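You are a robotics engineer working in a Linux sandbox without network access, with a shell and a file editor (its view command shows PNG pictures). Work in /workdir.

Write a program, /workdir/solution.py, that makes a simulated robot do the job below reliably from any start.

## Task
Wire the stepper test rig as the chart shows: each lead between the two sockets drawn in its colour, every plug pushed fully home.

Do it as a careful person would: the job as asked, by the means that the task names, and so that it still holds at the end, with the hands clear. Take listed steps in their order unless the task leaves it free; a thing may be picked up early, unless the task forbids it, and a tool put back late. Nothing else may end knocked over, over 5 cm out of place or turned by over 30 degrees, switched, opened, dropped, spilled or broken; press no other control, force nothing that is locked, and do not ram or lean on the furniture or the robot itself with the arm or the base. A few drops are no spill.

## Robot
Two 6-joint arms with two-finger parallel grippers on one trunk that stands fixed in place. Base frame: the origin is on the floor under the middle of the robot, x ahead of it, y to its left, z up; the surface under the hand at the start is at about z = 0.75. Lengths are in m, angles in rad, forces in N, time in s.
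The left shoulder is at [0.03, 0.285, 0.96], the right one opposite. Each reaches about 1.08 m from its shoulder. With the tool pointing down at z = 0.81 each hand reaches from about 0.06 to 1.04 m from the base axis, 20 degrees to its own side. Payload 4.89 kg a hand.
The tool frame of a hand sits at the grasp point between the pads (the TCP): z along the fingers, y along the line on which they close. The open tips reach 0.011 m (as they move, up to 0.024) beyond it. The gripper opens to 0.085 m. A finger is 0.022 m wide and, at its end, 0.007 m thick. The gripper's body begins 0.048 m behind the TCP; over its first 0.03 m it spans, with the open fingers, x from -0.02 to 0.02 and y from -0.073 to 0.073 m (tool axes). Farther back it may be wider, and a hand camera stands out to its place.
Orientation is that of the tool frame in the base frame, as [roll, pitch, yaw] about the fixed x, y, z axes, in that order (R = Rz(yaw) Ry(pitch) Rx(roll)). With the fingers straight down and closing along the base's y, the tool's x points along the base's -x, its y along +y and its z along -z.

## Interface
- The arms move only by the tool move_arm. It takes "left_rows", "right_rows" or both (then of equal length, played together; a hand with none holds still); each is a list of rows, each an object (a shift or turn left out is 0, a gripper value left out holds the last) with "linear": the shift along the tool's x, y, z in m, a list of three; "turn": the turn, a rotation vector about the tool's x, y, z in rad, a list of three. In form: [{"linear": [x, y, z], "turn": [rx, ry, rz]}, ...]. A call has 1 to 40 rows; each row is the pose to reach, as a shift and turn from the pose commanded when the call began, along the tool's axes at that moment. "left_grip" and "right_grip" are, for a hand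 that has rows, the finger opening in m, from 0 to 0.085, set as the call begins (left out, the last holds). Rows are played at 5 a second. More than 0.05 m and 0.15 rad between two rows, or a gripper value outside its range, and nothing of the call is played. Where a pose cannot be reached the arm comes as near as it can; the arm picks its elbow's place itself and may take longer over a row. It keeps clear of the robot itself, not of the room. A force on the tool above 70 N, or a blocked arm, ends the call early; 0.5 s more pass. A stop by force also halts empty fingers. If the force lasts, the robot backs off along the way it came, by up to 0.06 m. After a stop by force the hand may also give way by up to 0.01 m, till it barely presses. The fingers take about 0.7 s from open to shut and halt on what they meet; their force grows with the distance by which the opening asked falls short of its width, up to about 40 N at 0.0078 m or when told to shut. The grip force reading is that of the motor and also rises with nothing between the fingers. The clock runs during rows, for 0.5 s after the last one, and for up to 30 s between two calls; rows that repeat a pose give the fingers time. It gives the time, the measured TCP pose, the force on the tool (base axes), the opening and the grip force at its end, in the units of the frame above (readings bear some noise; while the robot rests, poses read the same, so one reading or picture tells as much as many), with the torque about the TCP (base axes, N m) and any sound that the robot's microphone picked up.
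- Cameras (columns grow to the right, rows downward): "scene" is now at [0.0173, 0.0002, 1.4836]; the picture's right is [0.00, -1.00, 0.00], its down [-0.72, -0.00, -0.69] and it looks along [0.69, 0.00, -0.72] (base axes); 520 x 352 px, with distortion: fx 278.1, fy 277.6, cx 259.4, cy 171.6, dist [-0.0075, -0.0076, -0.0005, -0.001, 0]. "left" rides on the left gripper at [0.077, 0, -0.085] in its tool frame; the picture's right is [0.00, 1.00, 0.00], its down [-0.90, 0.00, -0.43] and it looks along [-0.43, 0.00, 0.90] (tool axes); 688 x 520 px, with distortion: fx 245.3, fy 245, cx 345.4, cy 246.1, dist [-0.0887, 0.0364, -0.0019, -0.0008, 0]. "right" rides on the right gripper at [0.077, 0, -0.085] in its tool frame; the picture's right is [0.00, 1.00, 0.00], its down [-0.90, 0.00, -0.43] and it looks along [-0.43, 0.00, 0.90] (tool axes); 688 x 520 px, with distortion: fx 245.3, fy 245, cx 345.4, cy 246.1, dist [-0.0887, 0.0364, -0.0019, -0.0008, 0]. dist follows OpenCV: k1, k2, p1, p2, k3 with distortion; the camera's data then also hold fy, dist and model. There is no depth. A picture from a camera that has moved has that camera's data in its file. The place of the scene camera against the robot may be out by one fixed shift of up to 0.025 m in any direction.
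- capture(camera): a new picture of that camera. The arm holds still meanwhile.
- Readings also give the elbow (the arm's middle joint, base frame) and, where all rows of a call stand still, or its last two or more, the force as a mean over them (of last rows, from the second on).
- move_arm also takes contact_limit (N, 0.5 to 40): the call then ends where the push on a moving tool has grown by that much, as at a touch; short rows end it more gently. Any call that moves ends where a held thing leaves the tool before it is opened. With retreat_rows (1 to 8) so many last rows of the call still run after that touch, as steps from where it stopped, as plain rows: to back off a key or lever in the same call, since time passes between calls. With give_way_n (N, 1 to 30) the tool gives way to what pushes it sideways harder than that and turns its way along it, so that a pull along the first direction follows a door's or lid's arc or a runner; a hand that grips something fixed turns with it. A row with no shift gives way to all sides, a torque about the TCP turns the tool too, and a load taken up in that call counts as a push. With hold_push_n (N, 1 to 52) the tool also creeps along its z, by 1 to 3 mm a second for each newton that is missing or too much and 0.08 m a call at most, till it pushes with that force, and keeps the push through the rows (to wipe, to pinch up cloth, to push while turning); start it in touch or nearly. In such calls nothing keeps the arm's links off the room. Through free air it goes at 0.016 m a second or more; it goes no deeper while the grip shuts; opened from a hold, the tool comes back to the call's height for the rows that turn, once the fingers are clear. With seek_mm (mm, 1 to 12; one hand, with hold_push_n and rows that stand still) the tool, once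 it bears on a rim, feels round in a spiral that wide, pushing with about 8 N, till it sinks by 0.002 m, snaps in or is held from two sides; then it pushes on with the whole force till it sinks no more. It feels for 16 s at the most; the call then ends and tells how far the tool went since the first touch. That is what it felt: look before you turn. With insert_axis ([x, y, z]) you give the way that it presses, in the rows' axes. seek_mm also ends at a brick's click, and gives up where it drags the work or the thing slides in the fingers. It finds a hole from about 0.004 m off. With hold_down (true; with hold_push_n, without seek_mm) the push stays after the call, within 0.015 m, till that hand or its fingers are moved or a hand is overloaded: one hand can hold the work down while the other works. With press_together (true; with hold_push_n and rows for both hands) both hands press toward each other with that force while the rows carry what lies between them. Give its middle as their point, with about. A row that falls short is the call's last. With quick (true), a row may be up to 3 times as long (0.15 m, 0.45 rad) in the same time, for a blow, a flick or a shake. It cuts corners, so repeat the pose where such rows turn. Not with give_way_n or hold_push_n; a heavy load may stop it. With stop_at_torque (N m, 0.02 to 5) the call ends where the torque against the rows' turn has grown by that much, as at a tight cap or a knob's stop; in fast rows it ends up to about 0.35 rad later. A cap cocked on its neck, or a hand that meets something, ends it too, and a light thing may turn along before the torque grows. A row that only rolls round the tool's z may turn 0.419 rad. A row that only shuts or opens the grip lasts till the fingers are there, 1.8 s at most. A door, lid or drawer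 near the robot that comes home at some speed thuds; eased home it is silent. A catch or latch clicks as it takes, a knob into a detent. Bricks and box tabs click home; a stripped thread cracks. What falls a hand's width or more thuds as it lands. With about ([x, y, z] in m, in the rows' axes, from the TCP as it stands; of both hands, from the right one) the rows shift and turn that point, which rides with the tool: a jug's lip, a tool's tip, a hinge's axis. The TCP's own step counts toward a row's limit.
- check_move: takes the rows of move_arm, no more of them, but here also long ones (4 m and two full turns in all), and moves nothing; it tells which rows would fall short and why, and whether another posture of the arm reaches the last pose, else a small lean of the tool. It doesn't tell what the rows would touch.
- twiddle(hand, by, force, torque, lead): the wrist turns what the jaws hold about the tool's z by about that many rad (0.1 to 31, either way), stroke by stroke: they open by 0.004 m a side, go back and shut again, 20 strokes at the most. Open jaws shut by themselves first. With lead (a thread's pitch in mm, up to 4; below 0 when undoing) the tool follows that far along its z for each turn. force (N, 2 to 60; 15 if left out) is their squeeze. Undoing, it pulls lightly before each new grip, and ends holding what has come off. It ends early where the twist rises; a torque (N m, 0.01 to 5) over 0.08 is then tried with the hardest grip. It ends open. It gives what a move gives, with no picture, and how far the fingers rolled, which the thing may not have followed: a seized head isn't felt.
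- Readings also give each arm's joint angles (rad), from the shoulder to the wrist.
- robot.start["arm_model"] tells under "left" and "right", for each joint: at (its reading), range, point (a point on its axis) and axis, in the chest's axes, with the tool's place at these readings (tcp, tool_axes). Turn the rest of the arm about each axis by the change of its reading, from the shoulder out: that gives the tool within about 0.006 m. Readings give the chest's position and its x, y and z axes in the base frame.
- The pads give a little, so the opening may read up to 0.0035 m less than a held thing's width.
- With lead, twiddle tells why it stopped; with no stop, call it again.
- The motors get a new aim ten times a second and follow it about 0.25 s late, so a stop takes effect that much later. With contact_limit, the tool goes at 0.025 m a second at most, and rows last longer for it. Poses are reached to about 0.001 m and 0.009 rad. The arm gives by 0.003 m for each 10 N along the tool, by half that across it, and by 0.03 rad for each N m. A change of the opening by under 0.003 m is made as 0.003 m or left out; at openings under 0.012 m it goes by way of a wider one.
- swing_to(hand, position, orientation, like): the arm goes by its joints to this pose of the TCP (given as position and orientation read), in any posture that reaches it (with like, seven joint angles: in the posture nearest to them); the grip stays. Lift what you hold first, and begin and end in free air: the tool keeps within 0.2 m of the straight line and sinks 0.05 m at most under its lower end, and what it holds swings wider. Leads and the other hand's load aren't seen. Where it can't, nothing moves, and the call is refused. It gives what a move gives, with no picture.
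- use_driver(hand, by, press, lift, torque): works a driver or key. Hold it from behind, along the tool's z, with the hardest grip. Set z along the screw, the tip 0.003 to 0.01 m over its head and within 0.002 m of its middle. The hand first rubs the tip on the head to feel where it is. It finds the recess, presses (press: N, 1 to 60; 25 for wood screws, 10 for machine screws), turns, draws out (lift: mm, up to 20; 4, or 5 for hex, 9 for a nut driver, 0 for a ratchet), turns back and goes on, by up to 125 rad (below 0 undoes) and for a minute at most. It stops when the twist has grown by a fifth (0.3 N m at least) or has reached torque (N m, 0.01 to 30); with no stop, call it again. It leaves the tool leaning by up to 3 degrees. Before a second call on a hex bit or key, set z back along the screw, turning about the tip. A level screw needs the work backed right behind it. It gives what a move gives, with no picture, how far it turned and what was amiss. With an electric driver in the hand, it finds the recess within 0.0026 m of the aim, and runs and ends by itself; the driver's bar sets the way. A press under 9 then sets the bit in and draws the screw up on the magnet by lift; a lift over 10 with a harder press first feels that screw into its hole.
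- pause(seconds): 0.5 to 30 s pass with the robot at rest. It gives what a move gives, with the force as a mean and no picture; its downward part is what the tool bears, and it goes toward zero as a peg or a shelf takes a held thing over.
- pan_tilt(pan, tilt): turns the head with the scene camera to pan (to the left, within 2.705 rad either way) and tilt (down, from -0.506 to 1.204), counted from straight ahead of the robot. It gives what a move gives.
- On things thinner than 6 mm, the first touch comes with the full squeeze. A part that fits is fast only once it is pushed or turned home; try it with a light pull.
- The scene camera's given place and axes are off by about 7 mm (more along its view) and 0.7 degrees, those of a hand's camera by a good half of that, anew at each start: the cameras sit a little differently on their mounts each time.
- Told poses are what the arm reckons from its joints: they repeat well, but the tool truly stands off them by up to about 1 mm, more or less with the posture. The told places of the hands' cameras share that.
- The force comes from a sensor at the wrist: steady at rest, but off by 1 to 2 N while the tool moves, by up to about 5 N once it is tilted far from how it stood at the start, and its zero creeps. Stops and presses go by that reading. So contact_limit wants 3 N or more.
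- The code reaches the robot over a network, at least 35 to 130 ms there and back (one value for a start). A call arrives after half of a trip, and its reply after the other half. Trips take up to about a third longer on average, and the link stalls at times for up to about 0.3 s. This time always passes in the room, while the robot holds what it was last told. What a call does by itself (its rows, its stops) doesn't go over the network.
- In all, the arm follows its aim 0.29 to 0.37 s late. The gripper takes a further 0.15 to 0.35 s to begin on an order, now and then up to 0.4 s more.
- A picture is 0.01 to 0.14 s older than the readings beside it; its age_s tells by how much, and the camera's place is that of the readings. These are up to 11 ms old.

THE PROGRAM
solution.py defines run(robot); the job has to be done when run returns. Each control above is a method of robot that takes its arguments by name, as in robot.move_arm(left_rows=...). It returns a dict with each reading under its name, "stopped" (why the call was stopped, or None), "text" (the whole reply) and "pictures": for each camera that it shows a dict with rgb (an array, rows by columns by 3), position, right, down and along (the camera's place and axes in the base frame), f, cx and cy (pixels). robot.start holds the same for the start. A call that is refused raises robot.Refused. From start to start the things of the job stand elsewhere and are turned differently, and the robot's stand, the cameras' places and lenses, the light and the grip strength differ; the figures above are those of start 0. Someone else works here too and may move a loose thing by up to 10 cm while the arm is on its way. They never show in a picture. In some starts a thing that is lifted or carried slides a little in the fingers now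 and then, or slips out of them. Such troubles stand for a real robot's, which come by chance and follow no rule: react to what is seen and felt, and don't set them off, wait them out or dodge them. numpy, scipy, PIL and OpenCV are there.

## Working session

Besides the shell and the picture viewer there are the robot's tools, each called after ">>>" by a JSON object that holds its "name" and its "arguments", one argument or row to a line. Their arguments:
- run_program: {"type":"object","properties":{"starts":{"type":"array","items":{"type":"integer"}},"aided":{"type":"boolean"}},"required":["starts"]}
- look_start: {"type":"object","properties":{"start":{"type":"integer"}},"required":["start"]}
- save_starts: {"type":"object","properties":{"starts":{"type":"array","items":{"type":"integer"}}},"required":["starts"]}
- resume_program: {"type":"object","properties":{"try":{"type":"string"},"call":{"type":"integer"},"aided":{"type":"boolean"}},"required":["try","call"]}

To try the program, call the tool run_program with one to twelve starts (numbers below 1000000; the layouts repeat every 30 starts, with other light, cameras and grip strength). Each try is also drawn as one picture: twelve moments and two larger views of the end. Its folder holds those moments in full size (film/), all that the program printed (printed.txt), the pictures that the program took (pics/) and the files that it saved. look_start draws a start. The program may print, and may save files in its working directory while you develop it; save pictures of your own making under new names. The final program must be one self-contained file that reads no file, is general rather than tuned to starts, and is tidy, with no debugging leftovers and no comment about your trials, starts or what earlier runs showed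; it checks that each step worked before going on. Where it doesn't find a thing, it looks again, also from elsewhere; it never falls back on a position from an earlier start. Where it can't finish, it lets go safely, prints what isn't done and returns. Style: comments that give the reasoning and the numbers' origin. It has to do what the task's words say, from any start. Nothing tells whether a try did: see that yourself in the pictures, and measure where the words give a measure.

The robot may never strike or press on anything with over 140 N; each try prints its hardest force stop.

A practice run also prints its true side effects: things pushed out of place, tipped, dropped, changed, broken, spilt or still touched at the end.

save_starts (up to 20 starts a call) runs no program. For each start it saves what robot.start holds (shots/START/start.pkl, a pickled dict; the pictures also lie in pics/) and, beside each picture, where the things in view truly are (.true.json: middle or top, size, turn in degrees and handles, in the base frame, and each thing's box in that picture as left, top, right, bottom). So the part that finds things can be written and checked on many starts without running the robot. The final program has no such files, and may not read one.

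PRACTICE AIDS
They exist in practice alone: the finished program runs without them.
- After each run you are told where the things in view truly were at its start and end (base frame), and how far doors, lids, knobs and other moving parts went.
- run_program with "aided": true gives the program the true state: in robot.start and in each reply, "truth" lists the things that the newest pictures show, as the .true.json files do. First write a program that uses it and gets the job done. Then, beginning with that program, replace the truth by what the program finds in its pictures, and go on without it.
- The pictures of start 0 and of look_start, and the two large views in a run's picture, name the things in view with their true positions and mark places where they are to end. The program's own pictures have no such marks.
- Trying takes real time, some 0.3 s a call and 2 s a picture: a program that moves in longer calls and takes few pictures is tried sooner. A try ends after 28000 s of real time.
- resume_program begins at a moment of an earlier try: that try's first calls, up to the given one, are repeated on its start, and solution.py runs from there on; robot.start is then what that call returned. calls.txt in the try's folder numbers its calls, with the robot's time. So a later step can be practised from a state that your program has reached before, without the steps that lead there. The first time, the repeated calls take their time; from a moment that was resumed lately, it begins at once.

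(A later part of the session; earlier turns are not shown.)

View /workdir/v/m1.png

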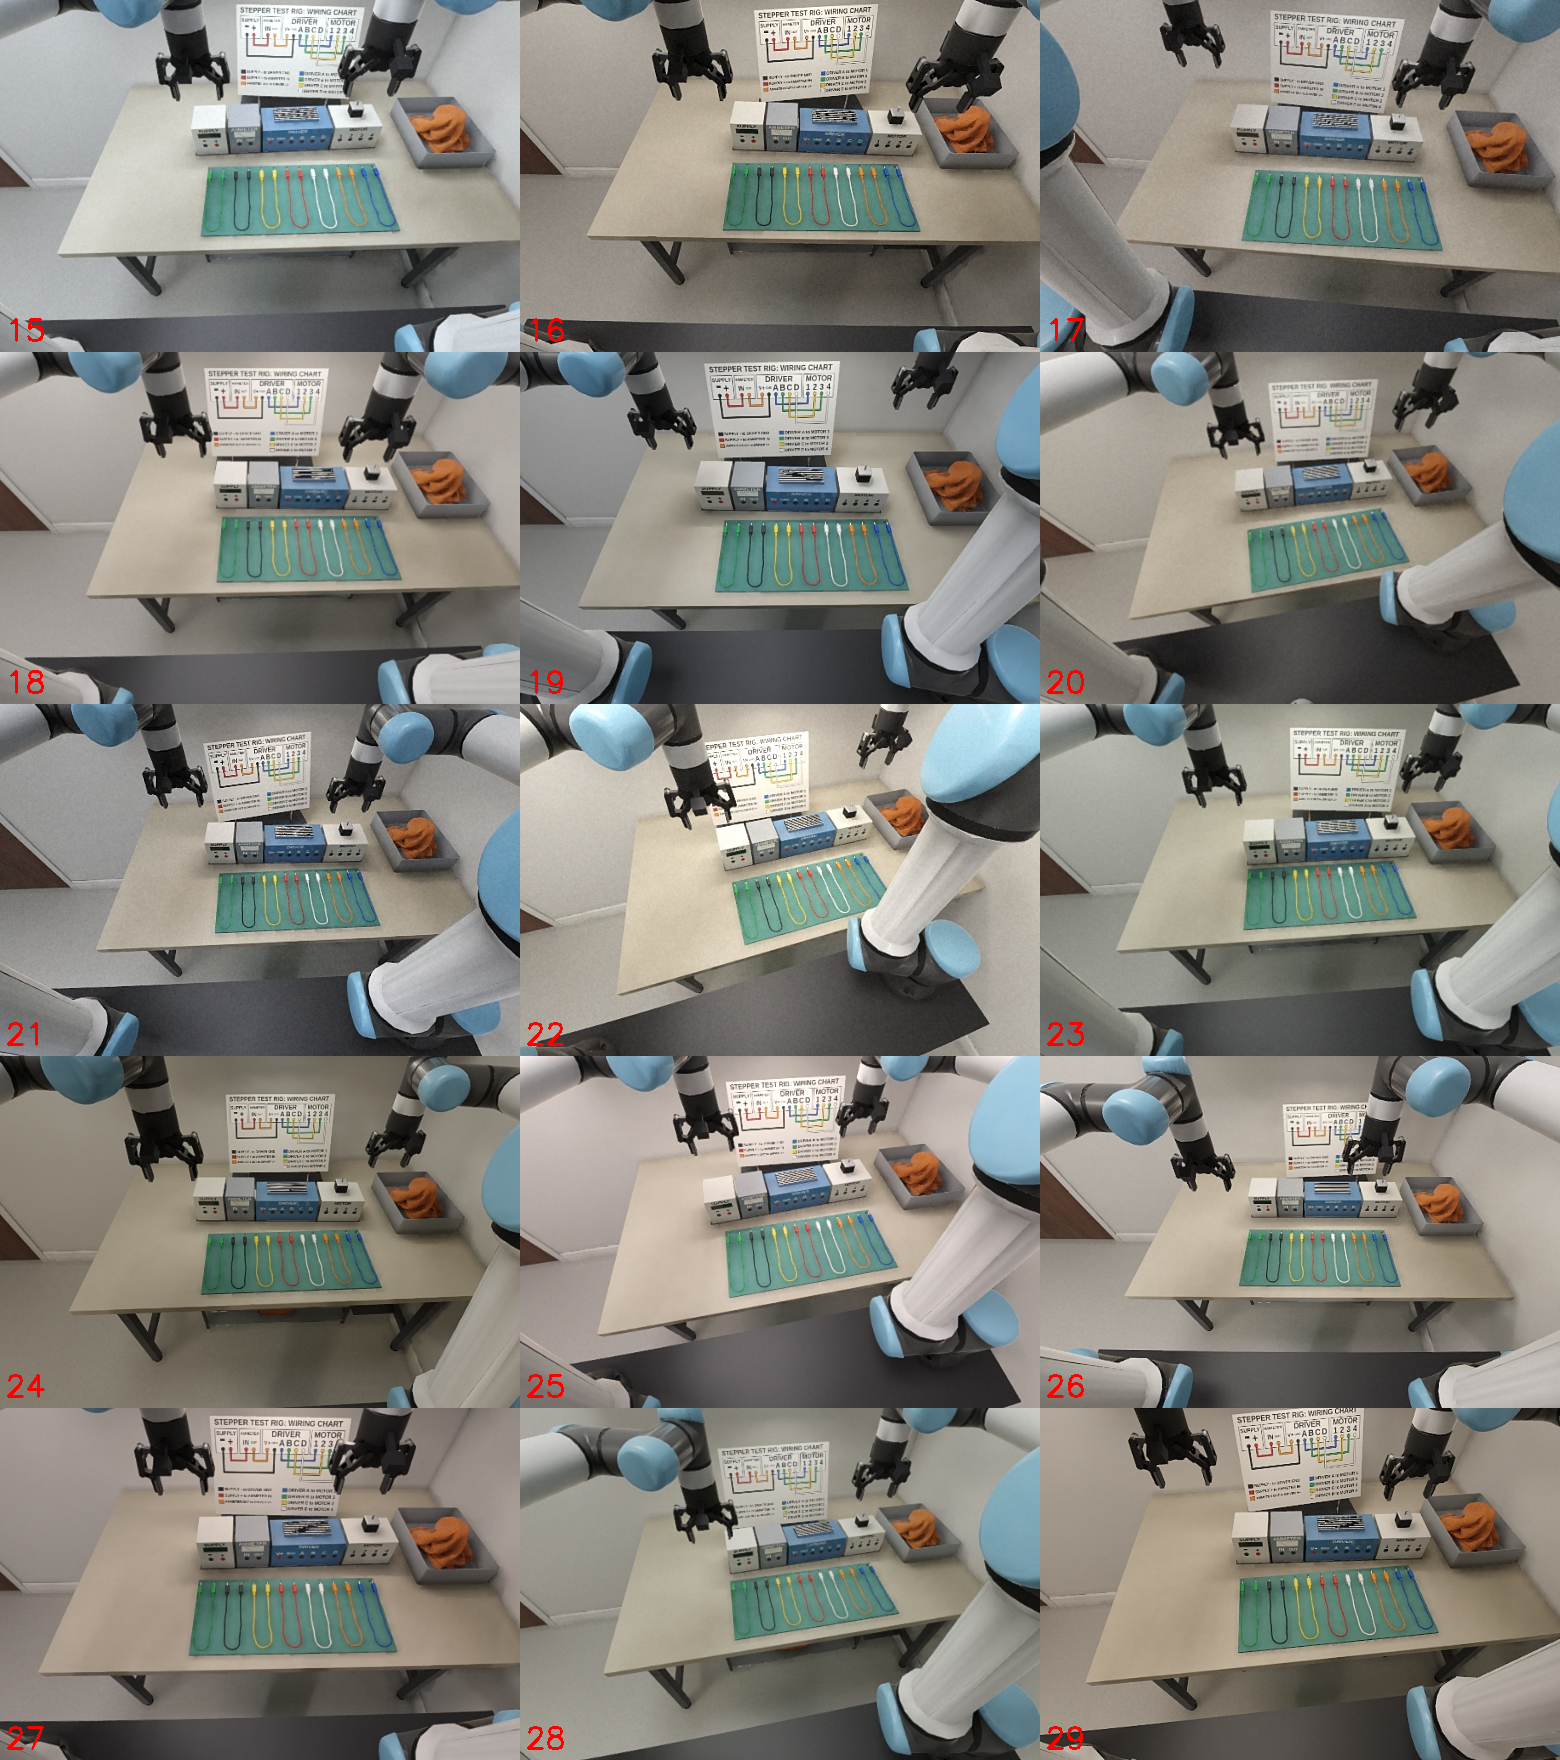

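```bash
cd /workdir; mkdir -p dev; cat > dev/base.py <<'EOF'
import numpy as np, cv2, pickle, time
from scipy.spatial.transform import Rotation as Rot

def tool(yaw=0.0, tilt=0.0):
    down = np.diag([-1.0, 1.0, -1.0])
    return Rot.from_euler('z', yaw).as_matrix() @ Rot.from_euler('y', -tilt).as_matrix() @ down

class Arm:
    def __init__(s, robot, side):
        s.robot, s.side = robot, side
        s.read(robot.start); s.sync()
    def read(s, r):
        s.last = r
        s.p = np.array(r[s.side + '_position']); s.R = Rot.from_euler('xyz', r[s.side + '_orientation']).as_matrix()
        s.F = np.array(r[s.side + '_ft_force']); s.w = r[s.side + '_width']
    def sync(s):
        s.cp, s.cR = s.p.copy(), s.R.copy()
    def rows(s, way, step=0.04, astep=0.12):
        out = []; p0, R0 = s.cp, s.cR
        for p, R in way:
            p = np.array(p, float)
            rv = Rot.from_matrix(R0.T @ R).as_rotvec()
            n = max(1, int(np.ceil(max(np.linalg.norm(p - p0) / step, np.linalg.norm(rv) / astep))))
            for i in range(1, n + 1):
                pi = p0 + (p - p0) * i / n; Ri = R0 @ Rot.from_rotvec(rv * i / n).as_matrix()
                out.append({'linear': (s.cR.T @ (pi - s.cp)).tolist(), 'turn': Rot.from_matrix(s.cR.T @ Ri).as_rotvec().tolist()})
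            p0, R0 = p, R
        return out
    def go(s, way, grip=None, step=0.04, astep=0.12, hold=0, **kw):
        rows = s.rows(way, step, astep); rows += [rows[-1]] * hold
        a = {s.side + '_rows': rows}
        if grip is not None: a[s.side + '_grip'] = grip
        r = s.robot.move_arm(**a, **kw)
        s.read(r)
        if r['stopped']: print('STOP', r['stopped']); s.sync()
        else: s.cp, s.cR = np.array(way[-1][0], float), way[-1][1]
        return r
SH = []
def snap(robot, cam, tag, arm=None):
    r = robot.capture(camera=cam)
    d = dict(r['pictures'][cam]); d['tag'] = tag; d['cam'] = cam
    if arm is not None: d['p'] = arm.p; d['R'] = arm.R; d['w'] = arm.w
    d['truth'] = r.get('truth')
    SH.append(d)
    pickle.dump(SH, open('snaps.pkl', 'wb'))
    return r
EOF
cat > dev/geo.py <<'EOF'
import numpy as np, cv2
def K(c): return np.array([[c['f'],0,c['cx']],[0,c['fy'],c['cy']],[0,0,1.]])
def Rc(c): return np.array([c['right'],c['down'],c['along']]).T
def rays(c,uv):
    n=cv2.undistortPointsIter(np.array(uv,float).reshape(-1,1,2),K(c),np.array(c['dist'],float),None,None,(3,50,1e-9)).reshape(-1,2)
    d=np.c_[n,np.ones(len(n))]@Rc(c).T
    return d/np.linalg.norm(d,axis=1,keepdims=True)
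def onz(c,uv,z):
    d=rays(c,uv); p=np.array(c['position'])
    return p+d*((z-p[2])/d[:,2])[:,None]
def proj(c,P):
    q=(np.array(P,float).reshape(-1,3)-c['position'])@Rc(c)
    return cv2.projectPoints(q,np.zeros(3),np.zeros(3),K(c),np.array(c['dist'],float))[0].reshape(-1,2)
EOF
python3 -c "
import sys; sys.path.insert(0,'dev')
from geo import *; import pickle
c=pickle.load(open('shots/0/start.pkl','rb'))['pictures']['scene']
print(onz(c,[[203,163],[371,162],[215,176],[371,177],[205,237],[392,239]],0.755))
"
cat dev/base.py > solution.py; cat >> solution.py <<'EOF'
def run(robot):
    L, R = Arm(robot,'left'), Arm(robot,'right')
    t=time.time()
    r=L.go([([0.45,0.5,1.1],tool())])
    print(r['text'], r.keys(), r['pictures'].keys())
    T=tool(0,np.radians(28))
    for y in (-0.33,-0.14,0.07):
        r=R.go([([0.72,y,0.92],T)])
        snap(robot,'right','a',R)
        r=R.go([([0.74,y,0.83],T)],grip=0.085)
        snap(robot,'right','b',R)
        print(R.p,R.cp,Rot.from_matrix(R.R.T@R.cR).as_rotvec(), R.F, time.time()-t)
    r=R.go([([0.74,-0.14,0.83],T)],grip=0.012)
    snap(robot,'right','c',R)
    snap(robot,'scene','c',R)
    r=R.go([([0.76,-0.14,1.03],tool(0,np.radians(55)))],grip=0.085)
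    r=snap(robot,'right','chart',R)
    print(r['text'], r.keys())
    r=R.go([([0.68,-0.14,0.9],tool(0,0))],grip=0.085)
    snap(robot,'right','down',R)
    r=R.go([([0.68,-0.096,0.80],tool(0,np.radians(20)))],grip=0.035)
    snap(robot,'right','down',R)
    snap(robot,'scene','down',R)
    r=R.go([([0.68,-0.14,1.0],tool(0,0))],grip=0.085)
EOF
```

```text
[[ 0.76219608  0.21371229  0.755     ]
 [ 0.76957029 -0.41826824  0.755     ]
 [ 0.69569214  0.16119346  0.755     ]
 [ 0.69238328 -0.39701002  0.755     ]
 [ 0.44801413  0.16272449  0.755     ]
 [ 0.44219743 -0.39076084  0.755     ]]
```

>>> {"name": "run_program", "arguments": {
  "starts": [0],
  "aided": true
}}

```text
start 0: the program ran to its end; ended at 24 s after 24 calls; force stops 0; side effects: none; picture: runs/003_start0/film.png
truly, at the start (base frame, m): test lead middle [0.567, 0.053, 0.759]; banana plug middle [0.69, 0.072, 0.762], turned -91.0 degrees; banana plug middle [0.689, 0.03, 0.762], turned -91.0 degrees; test lead middle [0.565, -0.115, 0.759]; banana plug middle [0.687, -0.096, 0.762], turned -91.0 degrees; banana plug middle [0.686, -0.138, 0.762], turned -91.0 degrees; test lead middle [0.562, -0.283, 0.759]; banana plug middle [0.684, -0.264, 0.762], turned -91.0 degrees; banana plug middle [0.684, -0.306, 0.762], turned -91.0 degrees; test lead middle [0.56, -0.367, 0.759]; banana plug middle [0.683, -0.348, 0.762], turned -91.0 degrees; banana plug middle [0.682, -0.39, 0.762], turned -91.0 degrees; test lead middle [0.569, 0.137, 0.759]; banana plug middle [0.691, 0.156, 0.762], turned -91.0 degrees; banana plug middle [0.691, 0.114, 0.762], turned -91.0 degrees; test lead middle [0.566, -0.031, 0.759]
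truly, at the end (base frame, m): test lead middle [0.567, 0.053, 0.759]; banana plug middle [0.69, 0.072, 0.762], turned -91.0 degrees; banana plug middle [0.689, 0.03, 0.762], turned -91.0 degrees; test lead middle [0.565, -0.115, 0.759]; banana plug middle [0.687, -0.096, 0.762], turned -91.0 degrees; banana plug middle [0.686, -0.138, 0.762], turned -91.0 degrees; test lead middle [0.562, -0.283, 0.759]; banana plug middle [0.684, -0.264, 0.762], turned -91.0 degrees; banana plug middle [0.684, -0.306, 0.762], turned -91.0 degrees; test lead middle [0.56, -0.367, 0.759]; banana plug middle [0.683, -0.348, 0.762], turned -91.0 degrees; banana plug middle [0.682, -0.39, 0.762], turned -91.0 degrees; test lead middle [0.569, 0.137, 0.759]; banana plug middle [0.691, 0.156, 0.762], turned -91.0 degrees; banana plug middle [0.691, 0.114, 0.762], turned -91.0 degrees; test lead middle [0.566, -0.031, 0.759]
time_s: 2.5
left_position: [0.4492, 0.4997, 1.1005]
left_orientation: [-3.138, 0.002, -3.142]
left_ft_force: [0.2, -0.6, 0.3]
left_torque: [0.08, 0.01, 0.0]
left_width: 0.0851
left_finger_force: 0.1
left_joint angles: [-0.548, -0.279, 0.0, 1.916, 1.637, 1.567, -0.548]
left_elbow: [-0.036, 0.353, 1.3691]
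right_position: [0.5989, -0.2943, 1.092]
right_orientation: [3.141, 0.0, 3.142]
right_ft_force: [0.4, 0.1, -0.2]
right_torque: [0.0, 0.07, 0.0]
right_width: 0.0851
right_finger_force: 0.0
right_joint angles: [-0.016, 0.112, 0.0, 1.581, 1.695, 1.571, -0.017]
right_elbow: [0.1081, -0.4141, 1.3818]
left joints allow a turn about the tool's z of: [2.443, -3.491]
chest position: [0.0, 0.0001, 0.96]
chest axes: [[1.0, 0.0001, 0.0], [-0.0001, 1.0, 0.0], [0.0, 0.0, 1.0]]
head pan, tilt: [0.003, 0.805] dict_keys(['stopped', 'text', 'time_s', 'left_position', 'left_orientation', 'left_ft_force', 'left_torque', 'left_width', 'left_finger_force', 'left_joint angles', 'left_elbow', 'right_position', 'right_orientation', 'right_ft_force', 'right_torque', 'right_width', 'right_finger_force', 'right_joint angles', 'right_elbow', "left joints allow a turn about the tool's z of", 'chest position', 'chest axes', 'head pan, tilt', 'truth', 'pictures']) dict_keys([])
[ 0.7399 -0.3304  0.8306] [ 0.74 -0.33  0.83] [ 0.00233917 -0.00169331  0.00140551] [-2.7  1.2 -0.9] 5.979976177215576
[ 0.7403 -0.1403  0.8305] [ 0.74 -0.14  0.83] [-0.00087097  0.00030765 -0.00052333] [-2.6  0.9 -1.3] 10.04296612739563
[0.7398 0.0695 0.8293] [0.74 0.07 0.83] [-0.00031434  0.00030796  0.00052315] [-2.7  0.7 -1.1] 14.35106086730957
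taken dict_keys(['stopped', 'text', 'taken', 'truth', 'pictures'])
```

```bash
cd /workdir; ls runs/003_start0 runs/003_start0/pics; cat runs/003_start0/calls.txt | cut -c1-200; python3 -c "
import pickle,cv2,numpy as np,glob
f=glob.glob('runs/003_start0/**/snaps.pkl',recursive=True)[0]
S=pickle.load(open(f,'rb'))
print([ (s['tag'],s['cam']) for s in S])
ims=[s['rgb'][:,:,::-1] for s in S if s['cam']!='scene']
cv2.imwrite('v/a.png',np.vstack([np.hstack(ims[i*2:i*2+2]) for i in range(3)]))
cv2.imwrite('v/b.png',np.vstack([np.hstack(ims[i*2:i*2+2]) for i in range(3,5)]))
for s in S: print(s['tag'],[(t['name'],t['centre']) for t in s['truth']] if isinstance(s['truth'],list) else s['truth'])
" | cut -c1-900
```

```text
runs/003_start0:
calls.txt
film
film.png
pics
printed.txt
snaps.pkl
solution.py

runs/003_start0/pics:
000_left.json
000_left.png
000_right.json
000_right.png
000_scene.json
000_scene.png
003_right.json
003_right.png
006_right.json
006_right.png
008_right.json
008_right.png
010_right.json
010_right.png
013_right.json
013_right.png
015_right.json
015_right.png
017_right.json
017_right.png
018_scene.json
018_scene.png
020_right.json
020_right.png
022_right.json
022_right.png
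025_right.json
025_right.png
026_scene.json
026_scene.png
1 2.5 s move_arm
2 4.5 s move_arm
3 4.7 s capture
4 6.0 s move_arm
5 6.1 s capture
6 8.1 s move_arm
7 8.2 s capture
8 9.5 s move_arm
9 9.6 s capture
10 11.6 s move_arm
11 11.7 s capture
12 13.0 s move_arm
13 13.1 s capture
14 15.1 s move_arm
15 15.2 s capture
16 15.3 s capture
17 17.3 s move_arm
18 17.4 s capture
19 19.8 s move_arm
20 19.9 s capture
21 21.9 s move_arm
22 22.0 s capture
23 22.2 s capture
24 24.1 s move_arm
[('a', 'right'), ('b', 'right'), ('a', 'right'), ('b', 'right'), ('a', 'right'), ('b', 'right'), ('c', 'right'), ('c', 'scene'), ('chart', 'right'), ('down', 'right'), ('down', 'right'), ('down', 'scene')]
a [('test lead', [0.567, 0.053, 0.759]), ('banana plug', [0.69, 0.072, 0.762]), ('banana plug', [0.689, 0.03, 0.762]), ('test lead', [0.565, -0.115, 0.759]), ('banana plug', [0.687, -0.096, 0.762]), ('banana plug', [0.686, -0.138, 0.762]), ('test lead', [0.562, -0.283, 0.759]), ('banana plug', [0.684, -0.264, 0.762]), ('banana plug', [0.684, -0.306, 0.762]), ('test lead', [0.56, -0.367, 0.759]), ('banana plug', [0.683, -0.348, 0.762]), ('banana plug', [0.682, -0.39, 0.762]), ('test lead', [0.569, 0.137, 0.759]), ('banana plug', [0.691, 0.156, 0.762]), ('banana plug', [0.691, 0.114, 0.762]), ('test lead', [0.566, -0.031, 0.759])]
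b [('test lead', [0.567, 0.053, 0.759]), ('banana plug', [0.69, 0.072, 0.762]), ('banana plug', [0.689, 0.03, 0.762]), ('test lead', [0.565, -0.115, 0.759]), ('banana plug', [0.687, -0.096, 0.762]), ('banana plug', [0.686, -0.138, 0.762]), ('test lead', [0.562, -0.283, 0.759]), ('banana plug', [0.684, -0.264, 0.762]), ('banana plug', [0.684, -0.306, 0.762]), ('test lead', [0.56, -0.367, 0.759]), ('banana plug', [0.683, -0.348, 0.762]), ('banana plug', [0.682, -0.39, 0.762]), ('test lead', [0.569, 0.137, 0.759]), ('banana plug', [0.691, 0.156, 0.762]), ('banana plug', [0.691, 0.114, 0.762]), ('test lead', [0.566, -0.031, 0.759])]
a [('test lead', [0.567, 0.053, 0.759]), ('banana plug', [0.69, 0.072, 0.762]), ('banana plug', [0.689, 0.03, 0.762]), ('test lead', [0.565, -0.115, 0.759]), ('banana plug', [0.687, -0.096, 0.762]), ('banana plug', [0.686, -0.138, 0.762]), ('test lead', [0.562, -0.283, 0.759]), ('banana plug', [0.684, -0.264, 0.762]), ('banana plug', [0.684, -0.306, 0.762]), ('test lead', [0.56, -0.367, 0.759]), ('banana plug', [0.683, -0.348, 0.762]), ('banana plug', [0.682, -0.39, 0.762]), ('test lead', [0.569, 0.137, 0.759]), ('banana plug', [0.691, 0.156, 0.762]), ('banana plug', [0.691, 0.114, 0.762]), ('test lead', [0.566, -0.031, 0.759])]
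b [('test lead', [0.567, 0.053, 0.759]), ('banana plug', [0.69, 0.072, 0.762]), ('banana plug', [0.689, 0.03, 0.762]), ('test lead', [0.565, -0.115, 0.759]), ('banana plug', [0.687, -0.096, 0.762]), ('banana plug', [0.686, -0.138, 0.762]), ('test lead', [0.562, -0.283, 0.759]), ('banana plug', [0.684, -0.264, 0.762]), ('banana plug', [0.684, -0.306, 0.762]), ('test lead', [0.56, -0.367, 0.759]), ('banana plug', [0.683, -0.348, 0.762]), ('banana plug', [0.682, -0.39, 0.762]), ('test lead', [0.569, 0.137, 0.759]), ('banana plug', [0.691, 0.156, 0.762]), ('banana plug', [0.691, 0.114, 0.762]), ('test lead', [0.566, -0.031, 0.759])]
a [('test lead', [0.567, 0.053, 0.759]), ('banana plug', [0.69, 0.072, 0.762]), ('banana plug', [0.689, 0.03, 0.762]), ('test lead', [0.565, -0.115, 0.759]), ('banana plug', [0.687, -0.096, 0.762]), ('banana plug', [0.686, -0.138, 0.762]), ('test lead', [0.562, -0.283, 0.759]), ('banana plug', [0.684, -0.264, 0.762]), ('banana plug', [0.684, -0.306, 0.762]), ('test lead', [0.56, -0.367, 0.759]), ('banana plug', [0.683, -0.348, 0.762]), ('banana plug', [0.682, -0.39, 0.762]), ('test lead', [0.569, 0.137, 0.759]), ('banana plug', [0.691, 0.156, 0.762]), ('banana plug', [0.691, 0.114, 0.762]), ('test lead', [0.566, -0.031, 0.759])]
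b [('test lead', [0.567, 0.053, 0.759]), ('banana plug', [0.69, 0.072, 0.762]), ('banana plug', [0.689, 0.03, 0.762]), ('test lead', [0.565, -0.115, 0.759]), ('banana plug', [0.687, -0.096, 0.762]), ('banana plug', [0.686, -0.138, 0.762]), ('test lead', [0.562, -0.283, 0.759]), ('banana plug', [0.684, -0.264, 0.762]), ('banana plug', [0.684, -0.306, 0.762]), ('test lead', [0.56, -0.367, 0.759]), ('banana plug', [0.683, -0.348, 0.762]), ('banana plug', [0.682, -0.39, 0.762]), ('test lead', [0.569, 0.137, 0.759]), ('banana plug', [0.691, 0.156, 0.762]), ('banana plug', [0.691, 0.114, 0.762]), ('test lead', [0.566, -0.031, 0.759])]
c [('test lead', [0.567, 0.053, 0.759]), ('banana plug', [0.69, 0.072, 0.762]), ('banana plug', [0.689, 0.03, 0.762]), ('test lead', [0.565, -0.115, 0.759]), ('banana plug', [0.687, -0.096, 0.762]), ('banana plug', [0.686, -0.138, 0.762]), ('test lead', [0.562, -0.283, 0.759]), ('banana plug', [0.684, -0.264, 0.762]), ('banana plug', [0.684, -0.306, 0.762]), ('test lead', [0.56, -0.367, 0.759]), ('banana plug', [0.683, -0.348, 0.762]), ('banana plug', [0.682, -0.39, 0.762]), ('test lead', [0.569, 0.137, 0.759]), ('banana plug', [0.691, 0.156, 0.762]), ('banana plug', [0.691, 0.114, 0.762]), ('test lead', [0.566, -0.031, 0.759])]
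c [('test lead', [0.567, 0.053, 0.759]), ('banana plug', [0.69, 0.072, 0.762]), ('banana plug', [0.689, 0.03, 0.762]), ('test lead', [0.565, -0.115, 0.759]), ('banana plug', [0.687, -0.096, 0.762]), ('banana plug', [0.686, -0.138, 0.762]), ('test lead', [0.562, -0.283, 0.759]), ('banana plug', [0.684, -0.264, 0.762]), ('banana plug', [0.684, -0.306, 0.762]), ('test lead', [0.56, -0.367, 0.759]), ('banana plug', [0.683, -0.348, 0.762]), ('banana plug', [0.682, -0.39, 0.762]), ('test lead', [0.569, 0.137, 0.759]), ('banana plug', [0.691, 0.156, 0.762]), ('banana plug', [0.691, 0.114, 0.762]), ('test lead', [0.566, -0.031, 0.759])]
chart [('test lead', [0.567, 0.053, 0.759]), ('banana plug', [0.69, 0.072, 0.762]), ('banana plug', [0.689, 0.03, 0.762]), ('test lead', [0.565, -0.115, 0.759]), ('banana plug', [0.687, -0.096, 0.762]), ('banana plug', [0.686, -0.138, 0.762]), ('test lead', [0.562, -0.283, 0.759]), ('banana plug', [0.684, -0.264, 0.762]), ('banana plug', [0.684, -0.306, 0.762]), ('test lead', [0.56, -0.367, 0.759]), ('banana plug', [0.683, -0.348, 0.762]), ('banana plug', [0.682, -0.39, 0.762]), ('test lead', [0.569, 0.137, 0.759]), ('banana plug', [0.691, 0.156, 0.762]), ('banana plug', [0.691, 0.114, 0.762]), ('test lead', [0.566, -0.031, 0.759])]
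down [('test lead', [0.567, 0.053, 0.759]), ('banana plug', [0.69, 0.072, 0.762]), ('banana plug', [0.689, 0.03, 0.762]), ('test lead', [0.565, -0.115, 0.759]), ('banana plug', [0.687, -0.096, 0.762]), ('banana plug', [0.686, -0.138, 0.762]), ('test lead', [0.562, -0.283, 0.759]), ('banana plug', [0.684, -0.264, 0.762]), ('banana plug', [0.684, -0.306, 0.762]), ('test lead', [0.56, -0.367, 0.759]), ('banana plug', [0.683, -0.348, 0.762]), ('banana plug', [0.682, -0.39, 0.762]), ('test lead', [0.569, 0.137, 0.759]), ('banana plug', [0.691, 0.156, 0.762]), ('banana plug', [0.691, 0.114, 0.762]), ('test lead', [0.566, -0.031, 0.759])]
down [('test lead', [0.567, 0.053, 0.759]), ('banana plug', [0.69, 0.072, 0.762]), ('banana plug', [0.689, 0.03, 0.762]), ('test lead', [0.565, -0.115, 0.759]), ('banana plug', [0.687, -0.096, 0.762]), ('banana plug', [0.686, -0.138, 0.762]), ('test lead', [0.562, -0.283, 0.759]), ('banana plug', [0.684, -0.264, 0.762]), ('banana plug', [0.684, -0.306, 0.762]), ('test lead', [0.56, -0.367, 0.759]), ('banana plug', [0.683, -0.348, 0.762]), ('banana plug', [0.682, -0.39, 0.762]), ('test lead', [0.569, 0.137, 0.759]), ('banana plug', [0.691, 0.156, 0.762]), ('banana plug', [0.691, 0.114, 0.762]), ('test lead', [0.566, -0.031, 0.759])]
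down [('test lead', [0.567, 0.053, 0.759]), ('banana plug', [0.69, 0.072, 0.762]), ('banana plug', [0.689, 0.03, 0.762]), ('test lead', [0.565, -0.115, 0.759]), ('banana plug', [0.687, -0.096, 0.762]), ('banana plug', [0.686, -0.138, 0.762]), ('test lead', [0.562, -0.283, 0.759]), ('banana plug', [0.684, -0.264, 0.762]), ('banana plug', [0.684, -0.306, 0.762]), ('test lead', [0.56, -0.367, 0.759]), ('banana plug', [0.683, -0.348, 0.762]), ('banana plug', [0.682, -0.39, 0.762]), ('test lead', [0.569, 0.137, 0.759]), ('banana plug', [0.691, 0.156, 0.762]), ('banana plug', [0.691, 0.114, 0.762]), ('test lead', [0.566, -0.031, 0.759])]
```

View /workdir/v/a.png

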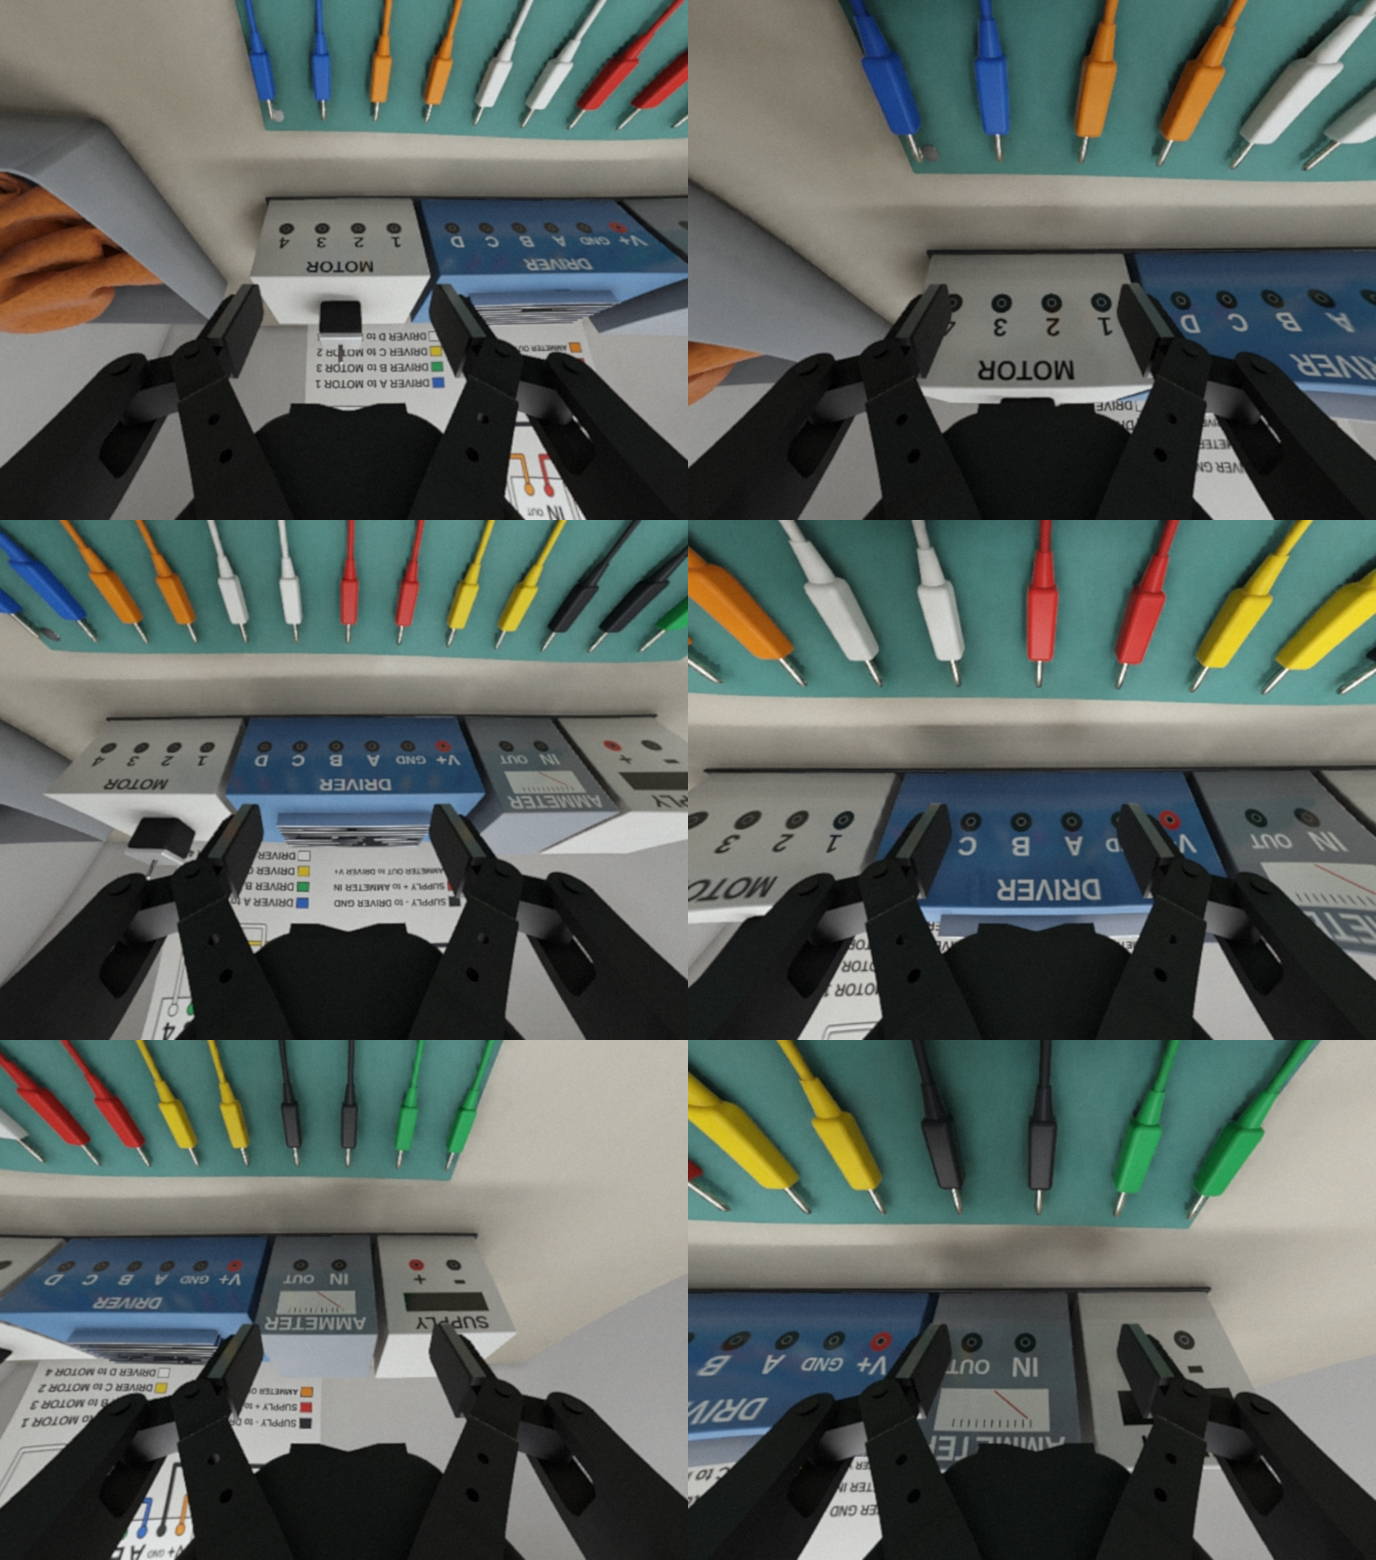

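View /workdir/v/b.png

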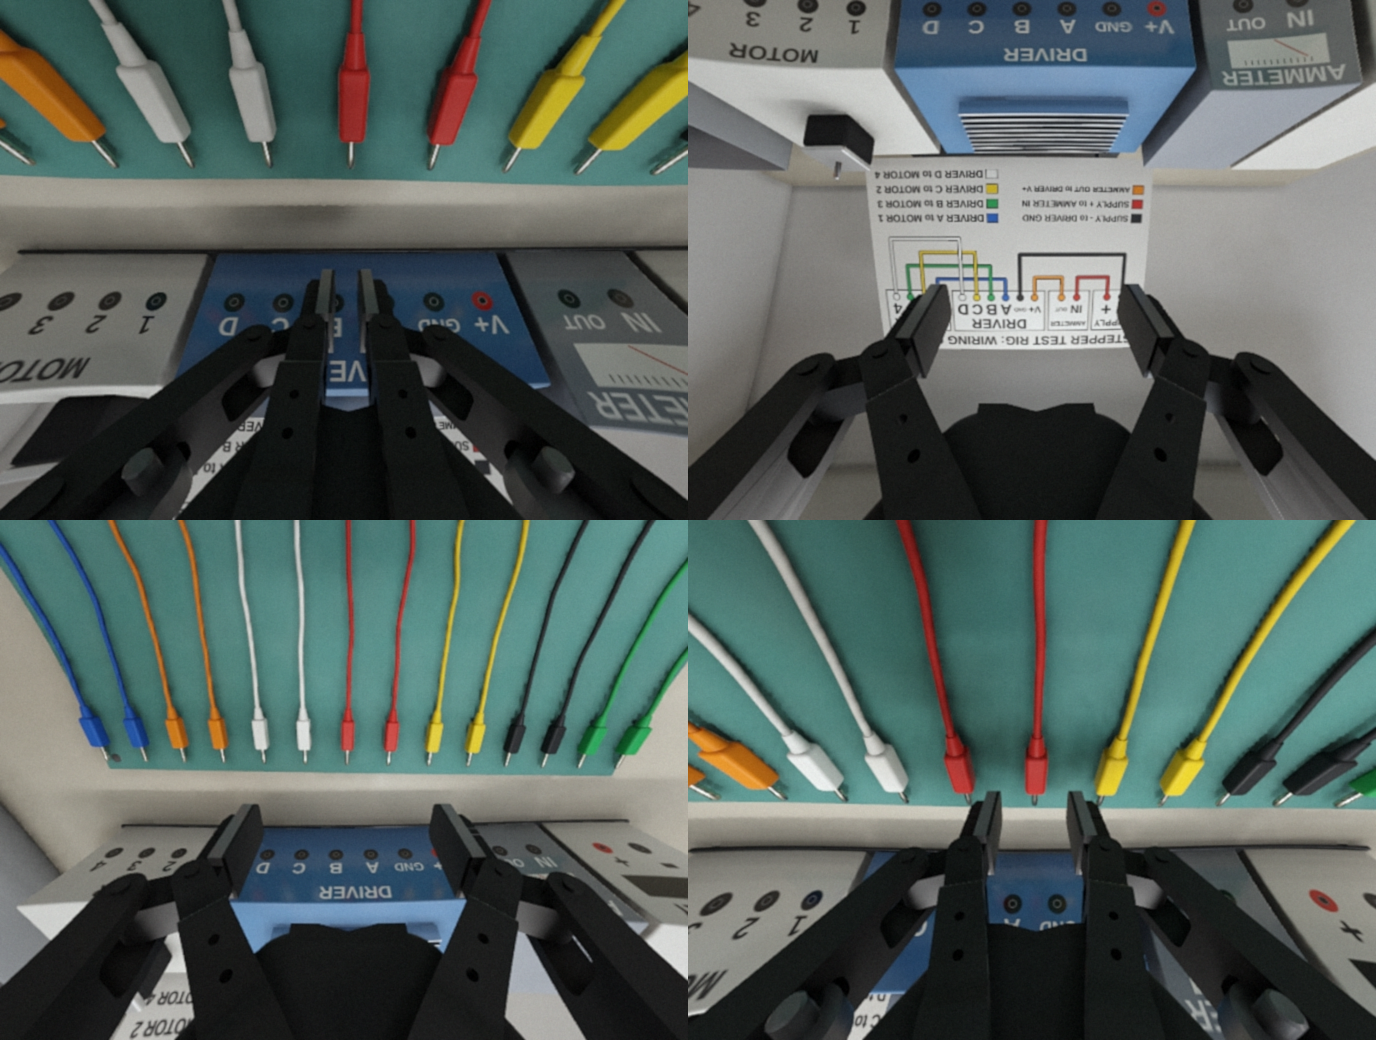

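```bash
cd /workdir; cat > dev/t1.py <<'EOF'
import sys; sys.path.insert(0,'dev')
from geo import *; import pickle
S=[s for s in pickle.load(open('runs/003_start0/snaps.pkl','rb')) if s['cam']!='scene']
def tri(obs):
    A=np.zeros((3,3)); b=np.zeros(3)
    for i,uv in obs:
        d=rays(S[i],[uv])[0]; M=np.eye(3)-np.outer(d,d); A+=M; b+=M@S[i]['position']
    X=np.linalg.solve(A,b)
    return X,[np.round(proj(S[i],X)[0]-uv,1).tolist() for i,uv in obs]
o={'4':[(0,(286,229)),(2,(108,227))],
'3':[(0,(321,228)),(1,(313,302)),(2,(141,227))],
'2':[(0,(358,228)),(1,(363,302)),(2,(173,227)),(3,(108,300))],
'1':[(0,(394,228)),(1,(413,301)),(2,(207,227)),(3,(155,300))],
'D':[(0,(452,227)),(1,(492,300)),(2,(264,226))],
'C':[(0,(486,227)),(1,(539,299)),(2,(299,226)),(3,(282,301))],
'B':[(0,(519,227)),(1,(586,298)),(2,(335,226)),(3,(332,301)),(4,(132,226))],
'A':[(0,(552,227)),(2,(371,226)),(3,(383,301)),(4,(166,226)),(5,(99,300))],
'G':[(0,(584,227)),(2,(407,226)),(4,(200,226)),(5,(146,300))],
'V':[(0,(617,227)),(2,(443,226)),(3,(481,299)),(4,(234,226)),(5,(193,300))],
'O':[(2,(506,225)),(3,(568,298)),(4,(303,226)),(5,(284,301))],
'I':[(2,(541,225)),(3,(616,297)),(4,(338,226)),(5,(337,301))],
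'+':[(2,(612,225)),(4,(416,225))],
'-':[(2,(651,225)),(4,(453,225)),(5,(496,299))]}
for k,v in o.items():
    X,e=tri(v); print(k,X.round(4),np.abs(e).max())
print('red plug tip',tri([(2,(348,121)),(3,(351,166)),(8,(346,244))]))
print('red body front top',tri([(2,(348,104)),(3,(352,138)),(8,(347,231))]))
print('red body rear top',tri([(2,(350,60)),(3,(354,72)),(8,(347,204))]))
print('red relief end',tri([(2,(351,38)),(3,(357,32)),(8,(348,187))]))
print('driver top front L',tri([(2,(227,273)),(3,(186,385))]))
print('driver top front R',tri([(2,(484,271)),(3,(548,385))]))
print('ammeter top front R',tri([(2,(617,289)),(4,(377,294))]))
for s in S: print(s['R'].T@(s['position']-s['p']), (s['R'].T@Rc(s)).round(4).tolist())
im=S[3]['rgb'][230:350,230:520,::-1]; im2=S[5]['rgb'][230:350,230:520,::-1]
cv2.imwrite('v/z.png',cv2.resize(np.vstack([im,im2]),None,fx=4,fy=4,interpolation=cv2.INTER_CUBIC))
EOF
python3 dev/t1.py
```

```text
4 [ 0.7969 -0.3912  0.7973] 0.8
3 [ 0.7972 -0.3557  0.7962] 0.9
2 [ 0.7958 -0.3192  0.7973] 1.2
1 [ 0.7961 -0.283   0.7968] 1.3
D [ 0.7957 -0.2234  0.7963] 0.1
C [ 0.795  -0.1874  0.7966] 0.6
B [ 0.7941 -0.1518  0.7972] 0.8
A [ 0.7947 -0.1156  0.7968] 0.7
G [ 0.7952 -0.0798  0.7964] 0.4
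V [ 0.7952 -0.0433  0.7961] 1.2
O [0.7953 0.0252 0.7955] 1.5
I [0.7947 0.062  0.7957] 1.3
+ [0.7943 0.1395 0.7956] 0.3
- [0.7946 0.1784 0.7951] 0.7
red plug tip (array([ 0.70539627, -0.13968366,  0.76433662]), [[-0.4, -0.1], [-1.1, 0.1], [0.9, 0.0]])
red body front top (array([ 0.69561837, -0.13919358,  0.75523064]), [[0.2, -0.7], [-1.1, 0.2], [0.3, 0.4]])
red body rear top (array([ 0.66088765, -0.13912105,  0.77562254]), [[-1.0, 0.4], [-0.2, 1.3], [0.8, -0.7]])
red relief end (array([ 0.65731253, -0.13754841,  0.73382676]), [[-0.3, -1.6], [-1.5, -2.5], [0.8, 1.8]])
driver top front L (array([ 0.79692   , -0.24270407,  0.85161758]), [[3.7, 1.1], [-5.9, -0.7]])
driver top front R (array([ 0.7895919 , -0.02214389,  0.85306984]), [[-0.7, 0.3], [1.2, -0.2]])
ammeter top front R (array([0.79568905, 0.09490408, 0.86937864]), [[0.3, 1.1], [-0.0, -1.1]])
[ 0.0782226  -0.00139418 -0.08382017] [[-0.0002, -0.9015, -0.4327], [1.0, 0.0, -0.0002], [0.0002, -0.4328, 0.9015]]
[ 0.0778867  -0.00139368 -0.08413239] [[-0.0001, -0.9031, -0.4295], [1.0, -0.0002, 0.0001], [-0.0002, -0.4295, 0.9031]]
[ 0.07775663 -0.00149863 -0.08441707] [[0.0013, -0.9032, -0.4292], [1.0, 0.0008, 0.0016], [-0.0012, -0.4292, 0.9032]]
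[ 0.07785042 -0.00171411 -0.0842417 ] [[0.0013, -0.9033, -0.429], [1.0, 0.0008, 0.0011], [-0.0007, -0.429, 0.9033]]
[ 0.07815011 -0.00116991 -0.08426779] [[0.0005, -0.9028, -0.4301], [1.0, 0.0005, 0.0003], [0.0, -0.4301, 0.9027]]
[ 0.07789329 -0.00138576 -0.08437799] [[0.0002, -0.9034, -0.4288], [1.0, 0.0001, 0.0002], [-0.0001, -0.4288, 0.9034]]
[ 0.0778083  -0.00132217 -0.08410625] [[-0.0003, -0.9033, -0.4292], [1.0, 0.0003, -0.0011], [0.001, -0.4292, 0.9033]]
[ 0.07771508 -0.00095734 -0.08493285] [[-0.0001, -0.9024, -0.4307], [1.0, 0.001, -0.0025], [0.0027, -0.4307, 0.9024]]
[ 0.077564   -0.00129793 -0.0840131 ] [[0.0008, -0.9033, -0.4291], [1.0, 0.0005, 0.0009], [-0.0008, -0.4291, 0.9033]]
[ 0.07751309 -0.00127178 -0.08407998] [[-0.0006, -0.9036, -0.4285], [1.0, 0.0002, -0.0018], [0.0017, -0.4285, 0.9036]]
```

View /workdir/v/z.png

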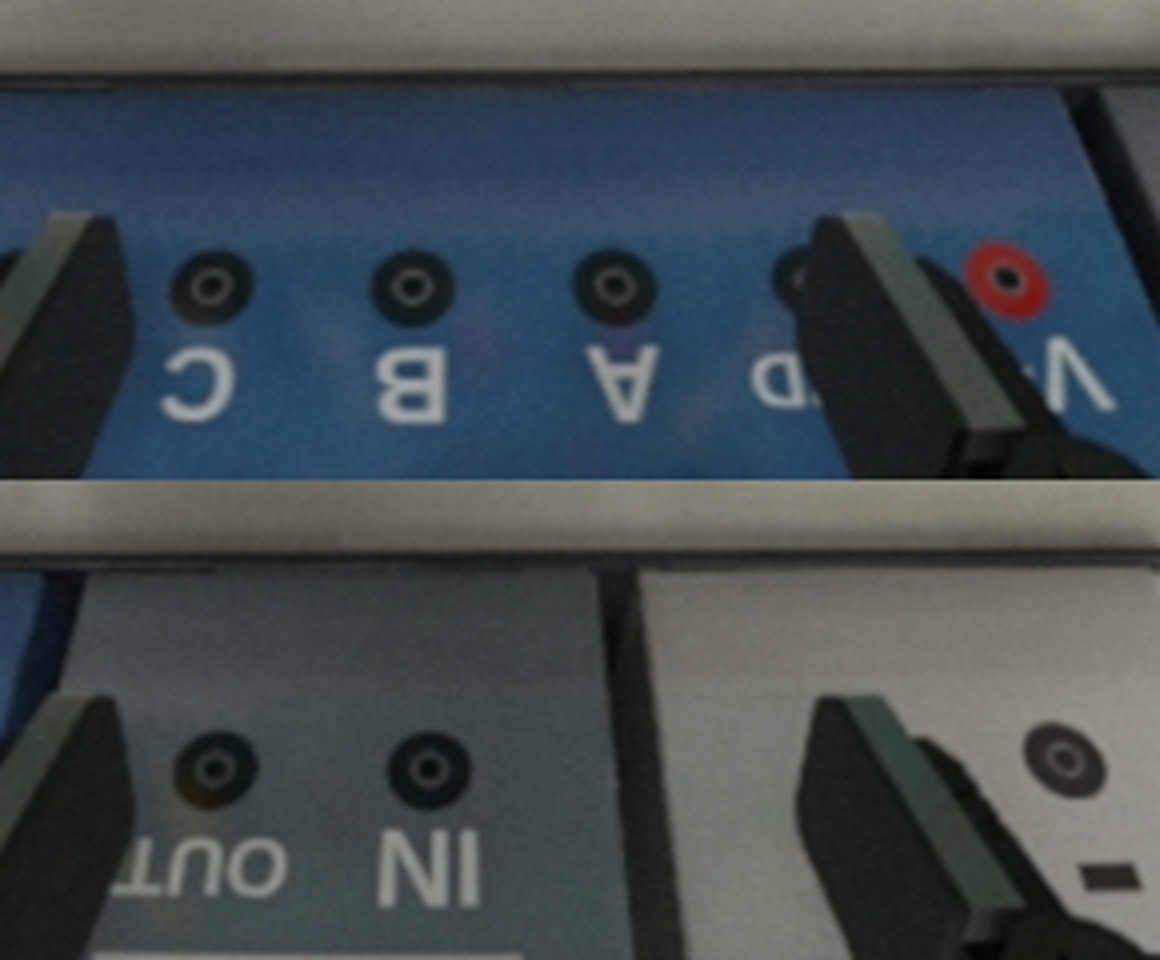

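```bash
cd /workdir; cat dev/base.py > solution.py; cat >> solution.py <<'EOF'
def st(tag, R, r):
    print(tag, 't', r['time_s'], 'p', R.p, 'F', R.F, 'w', R.w, r['right_finger_force'], 'stop', r['stopped'], [l for l in r['text'].split('\n') if not l.startswith(('left','right','chest','head','time'))])
def run(robot):
    L, R = Arm(robot,'left'), Arm(robot,'right')
    L.go([([0.55,0.42,1.0],tool(-np.pi/2,np.radians(25)))])
    t=np.radians(15); T=tool(0,t); z=T[:,2]
    def tcp(p): return np.array(p)-0.018*z
    for plug,sock in (([0.687,-0.096],[0.7945,0.1405,0.796]),):
        g=np.array([plug[0]-0.009,plug[1],0.764])
        r=R.go([(tcp(g+[0,0,0.06]),T),(tcp(g+[0,0,0.012]),T)],grip=0.028); st('pre',R,r)
        r=R.go([(tcp(g+[0,0,-0.01]),T)],step=0.002,contact_limit=4); st('touch',R,r)
        r=R.go([(R.p+[0,0,0.002],T)]); st('up',R,r)
        snap(robot,'right','at',R)
        r=R.go([(R.cp,T)],grip=0.0); st('grip',R,r)
        off=R.p-np.array([plug[0]+0.0235,plug[1],0.762]); print('off',off)
        snap(robot,'right','held',R)
        r=R.go([(R.cp+[0,0,0.08],T)]); st('lift',R,r)
        snap(robot,'right','lift',R); snap(robot,'left','lift',L)
        s=np.array(sock)
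        r=R.go([(s+off+[-0.06,0,0.05],T),(s+off+[-0.01,0,0],T)],step=0.025); st('near',R,r)
        snap(robot,'right','near',R); snap(robot,'left','near',L); snap(robot,'scene','near',L)
        r=R.go([(s+off+[0.016,0,0],T)],step=0.002,contact_limit=4); st('touch',R,r)
        snap(robot,'right','touch',R)
        r=R.go([(R.cp,T)],hold=2,hold_push_n=25,seek_mm=4,insert_axis=(T.T@[1,0,0]).tolist()); st('seek',R,r); R.sync()
        snap(robot,'right','in',R); snap(robot,'left','in',L)
        r=R.go([(R.cp,T)],grip=0.026); st('open',R,r)
        r=R.go([(R.cp-0.05*z,T)]); st('away',R,r)
        snap(robot,'right','away',R)
        r=R.go([([0.68,-0.05,0.97],tool())],grip=0.085)
        r=snap(robot,'right','over',R)
EOF
```

```text
(no output)
```

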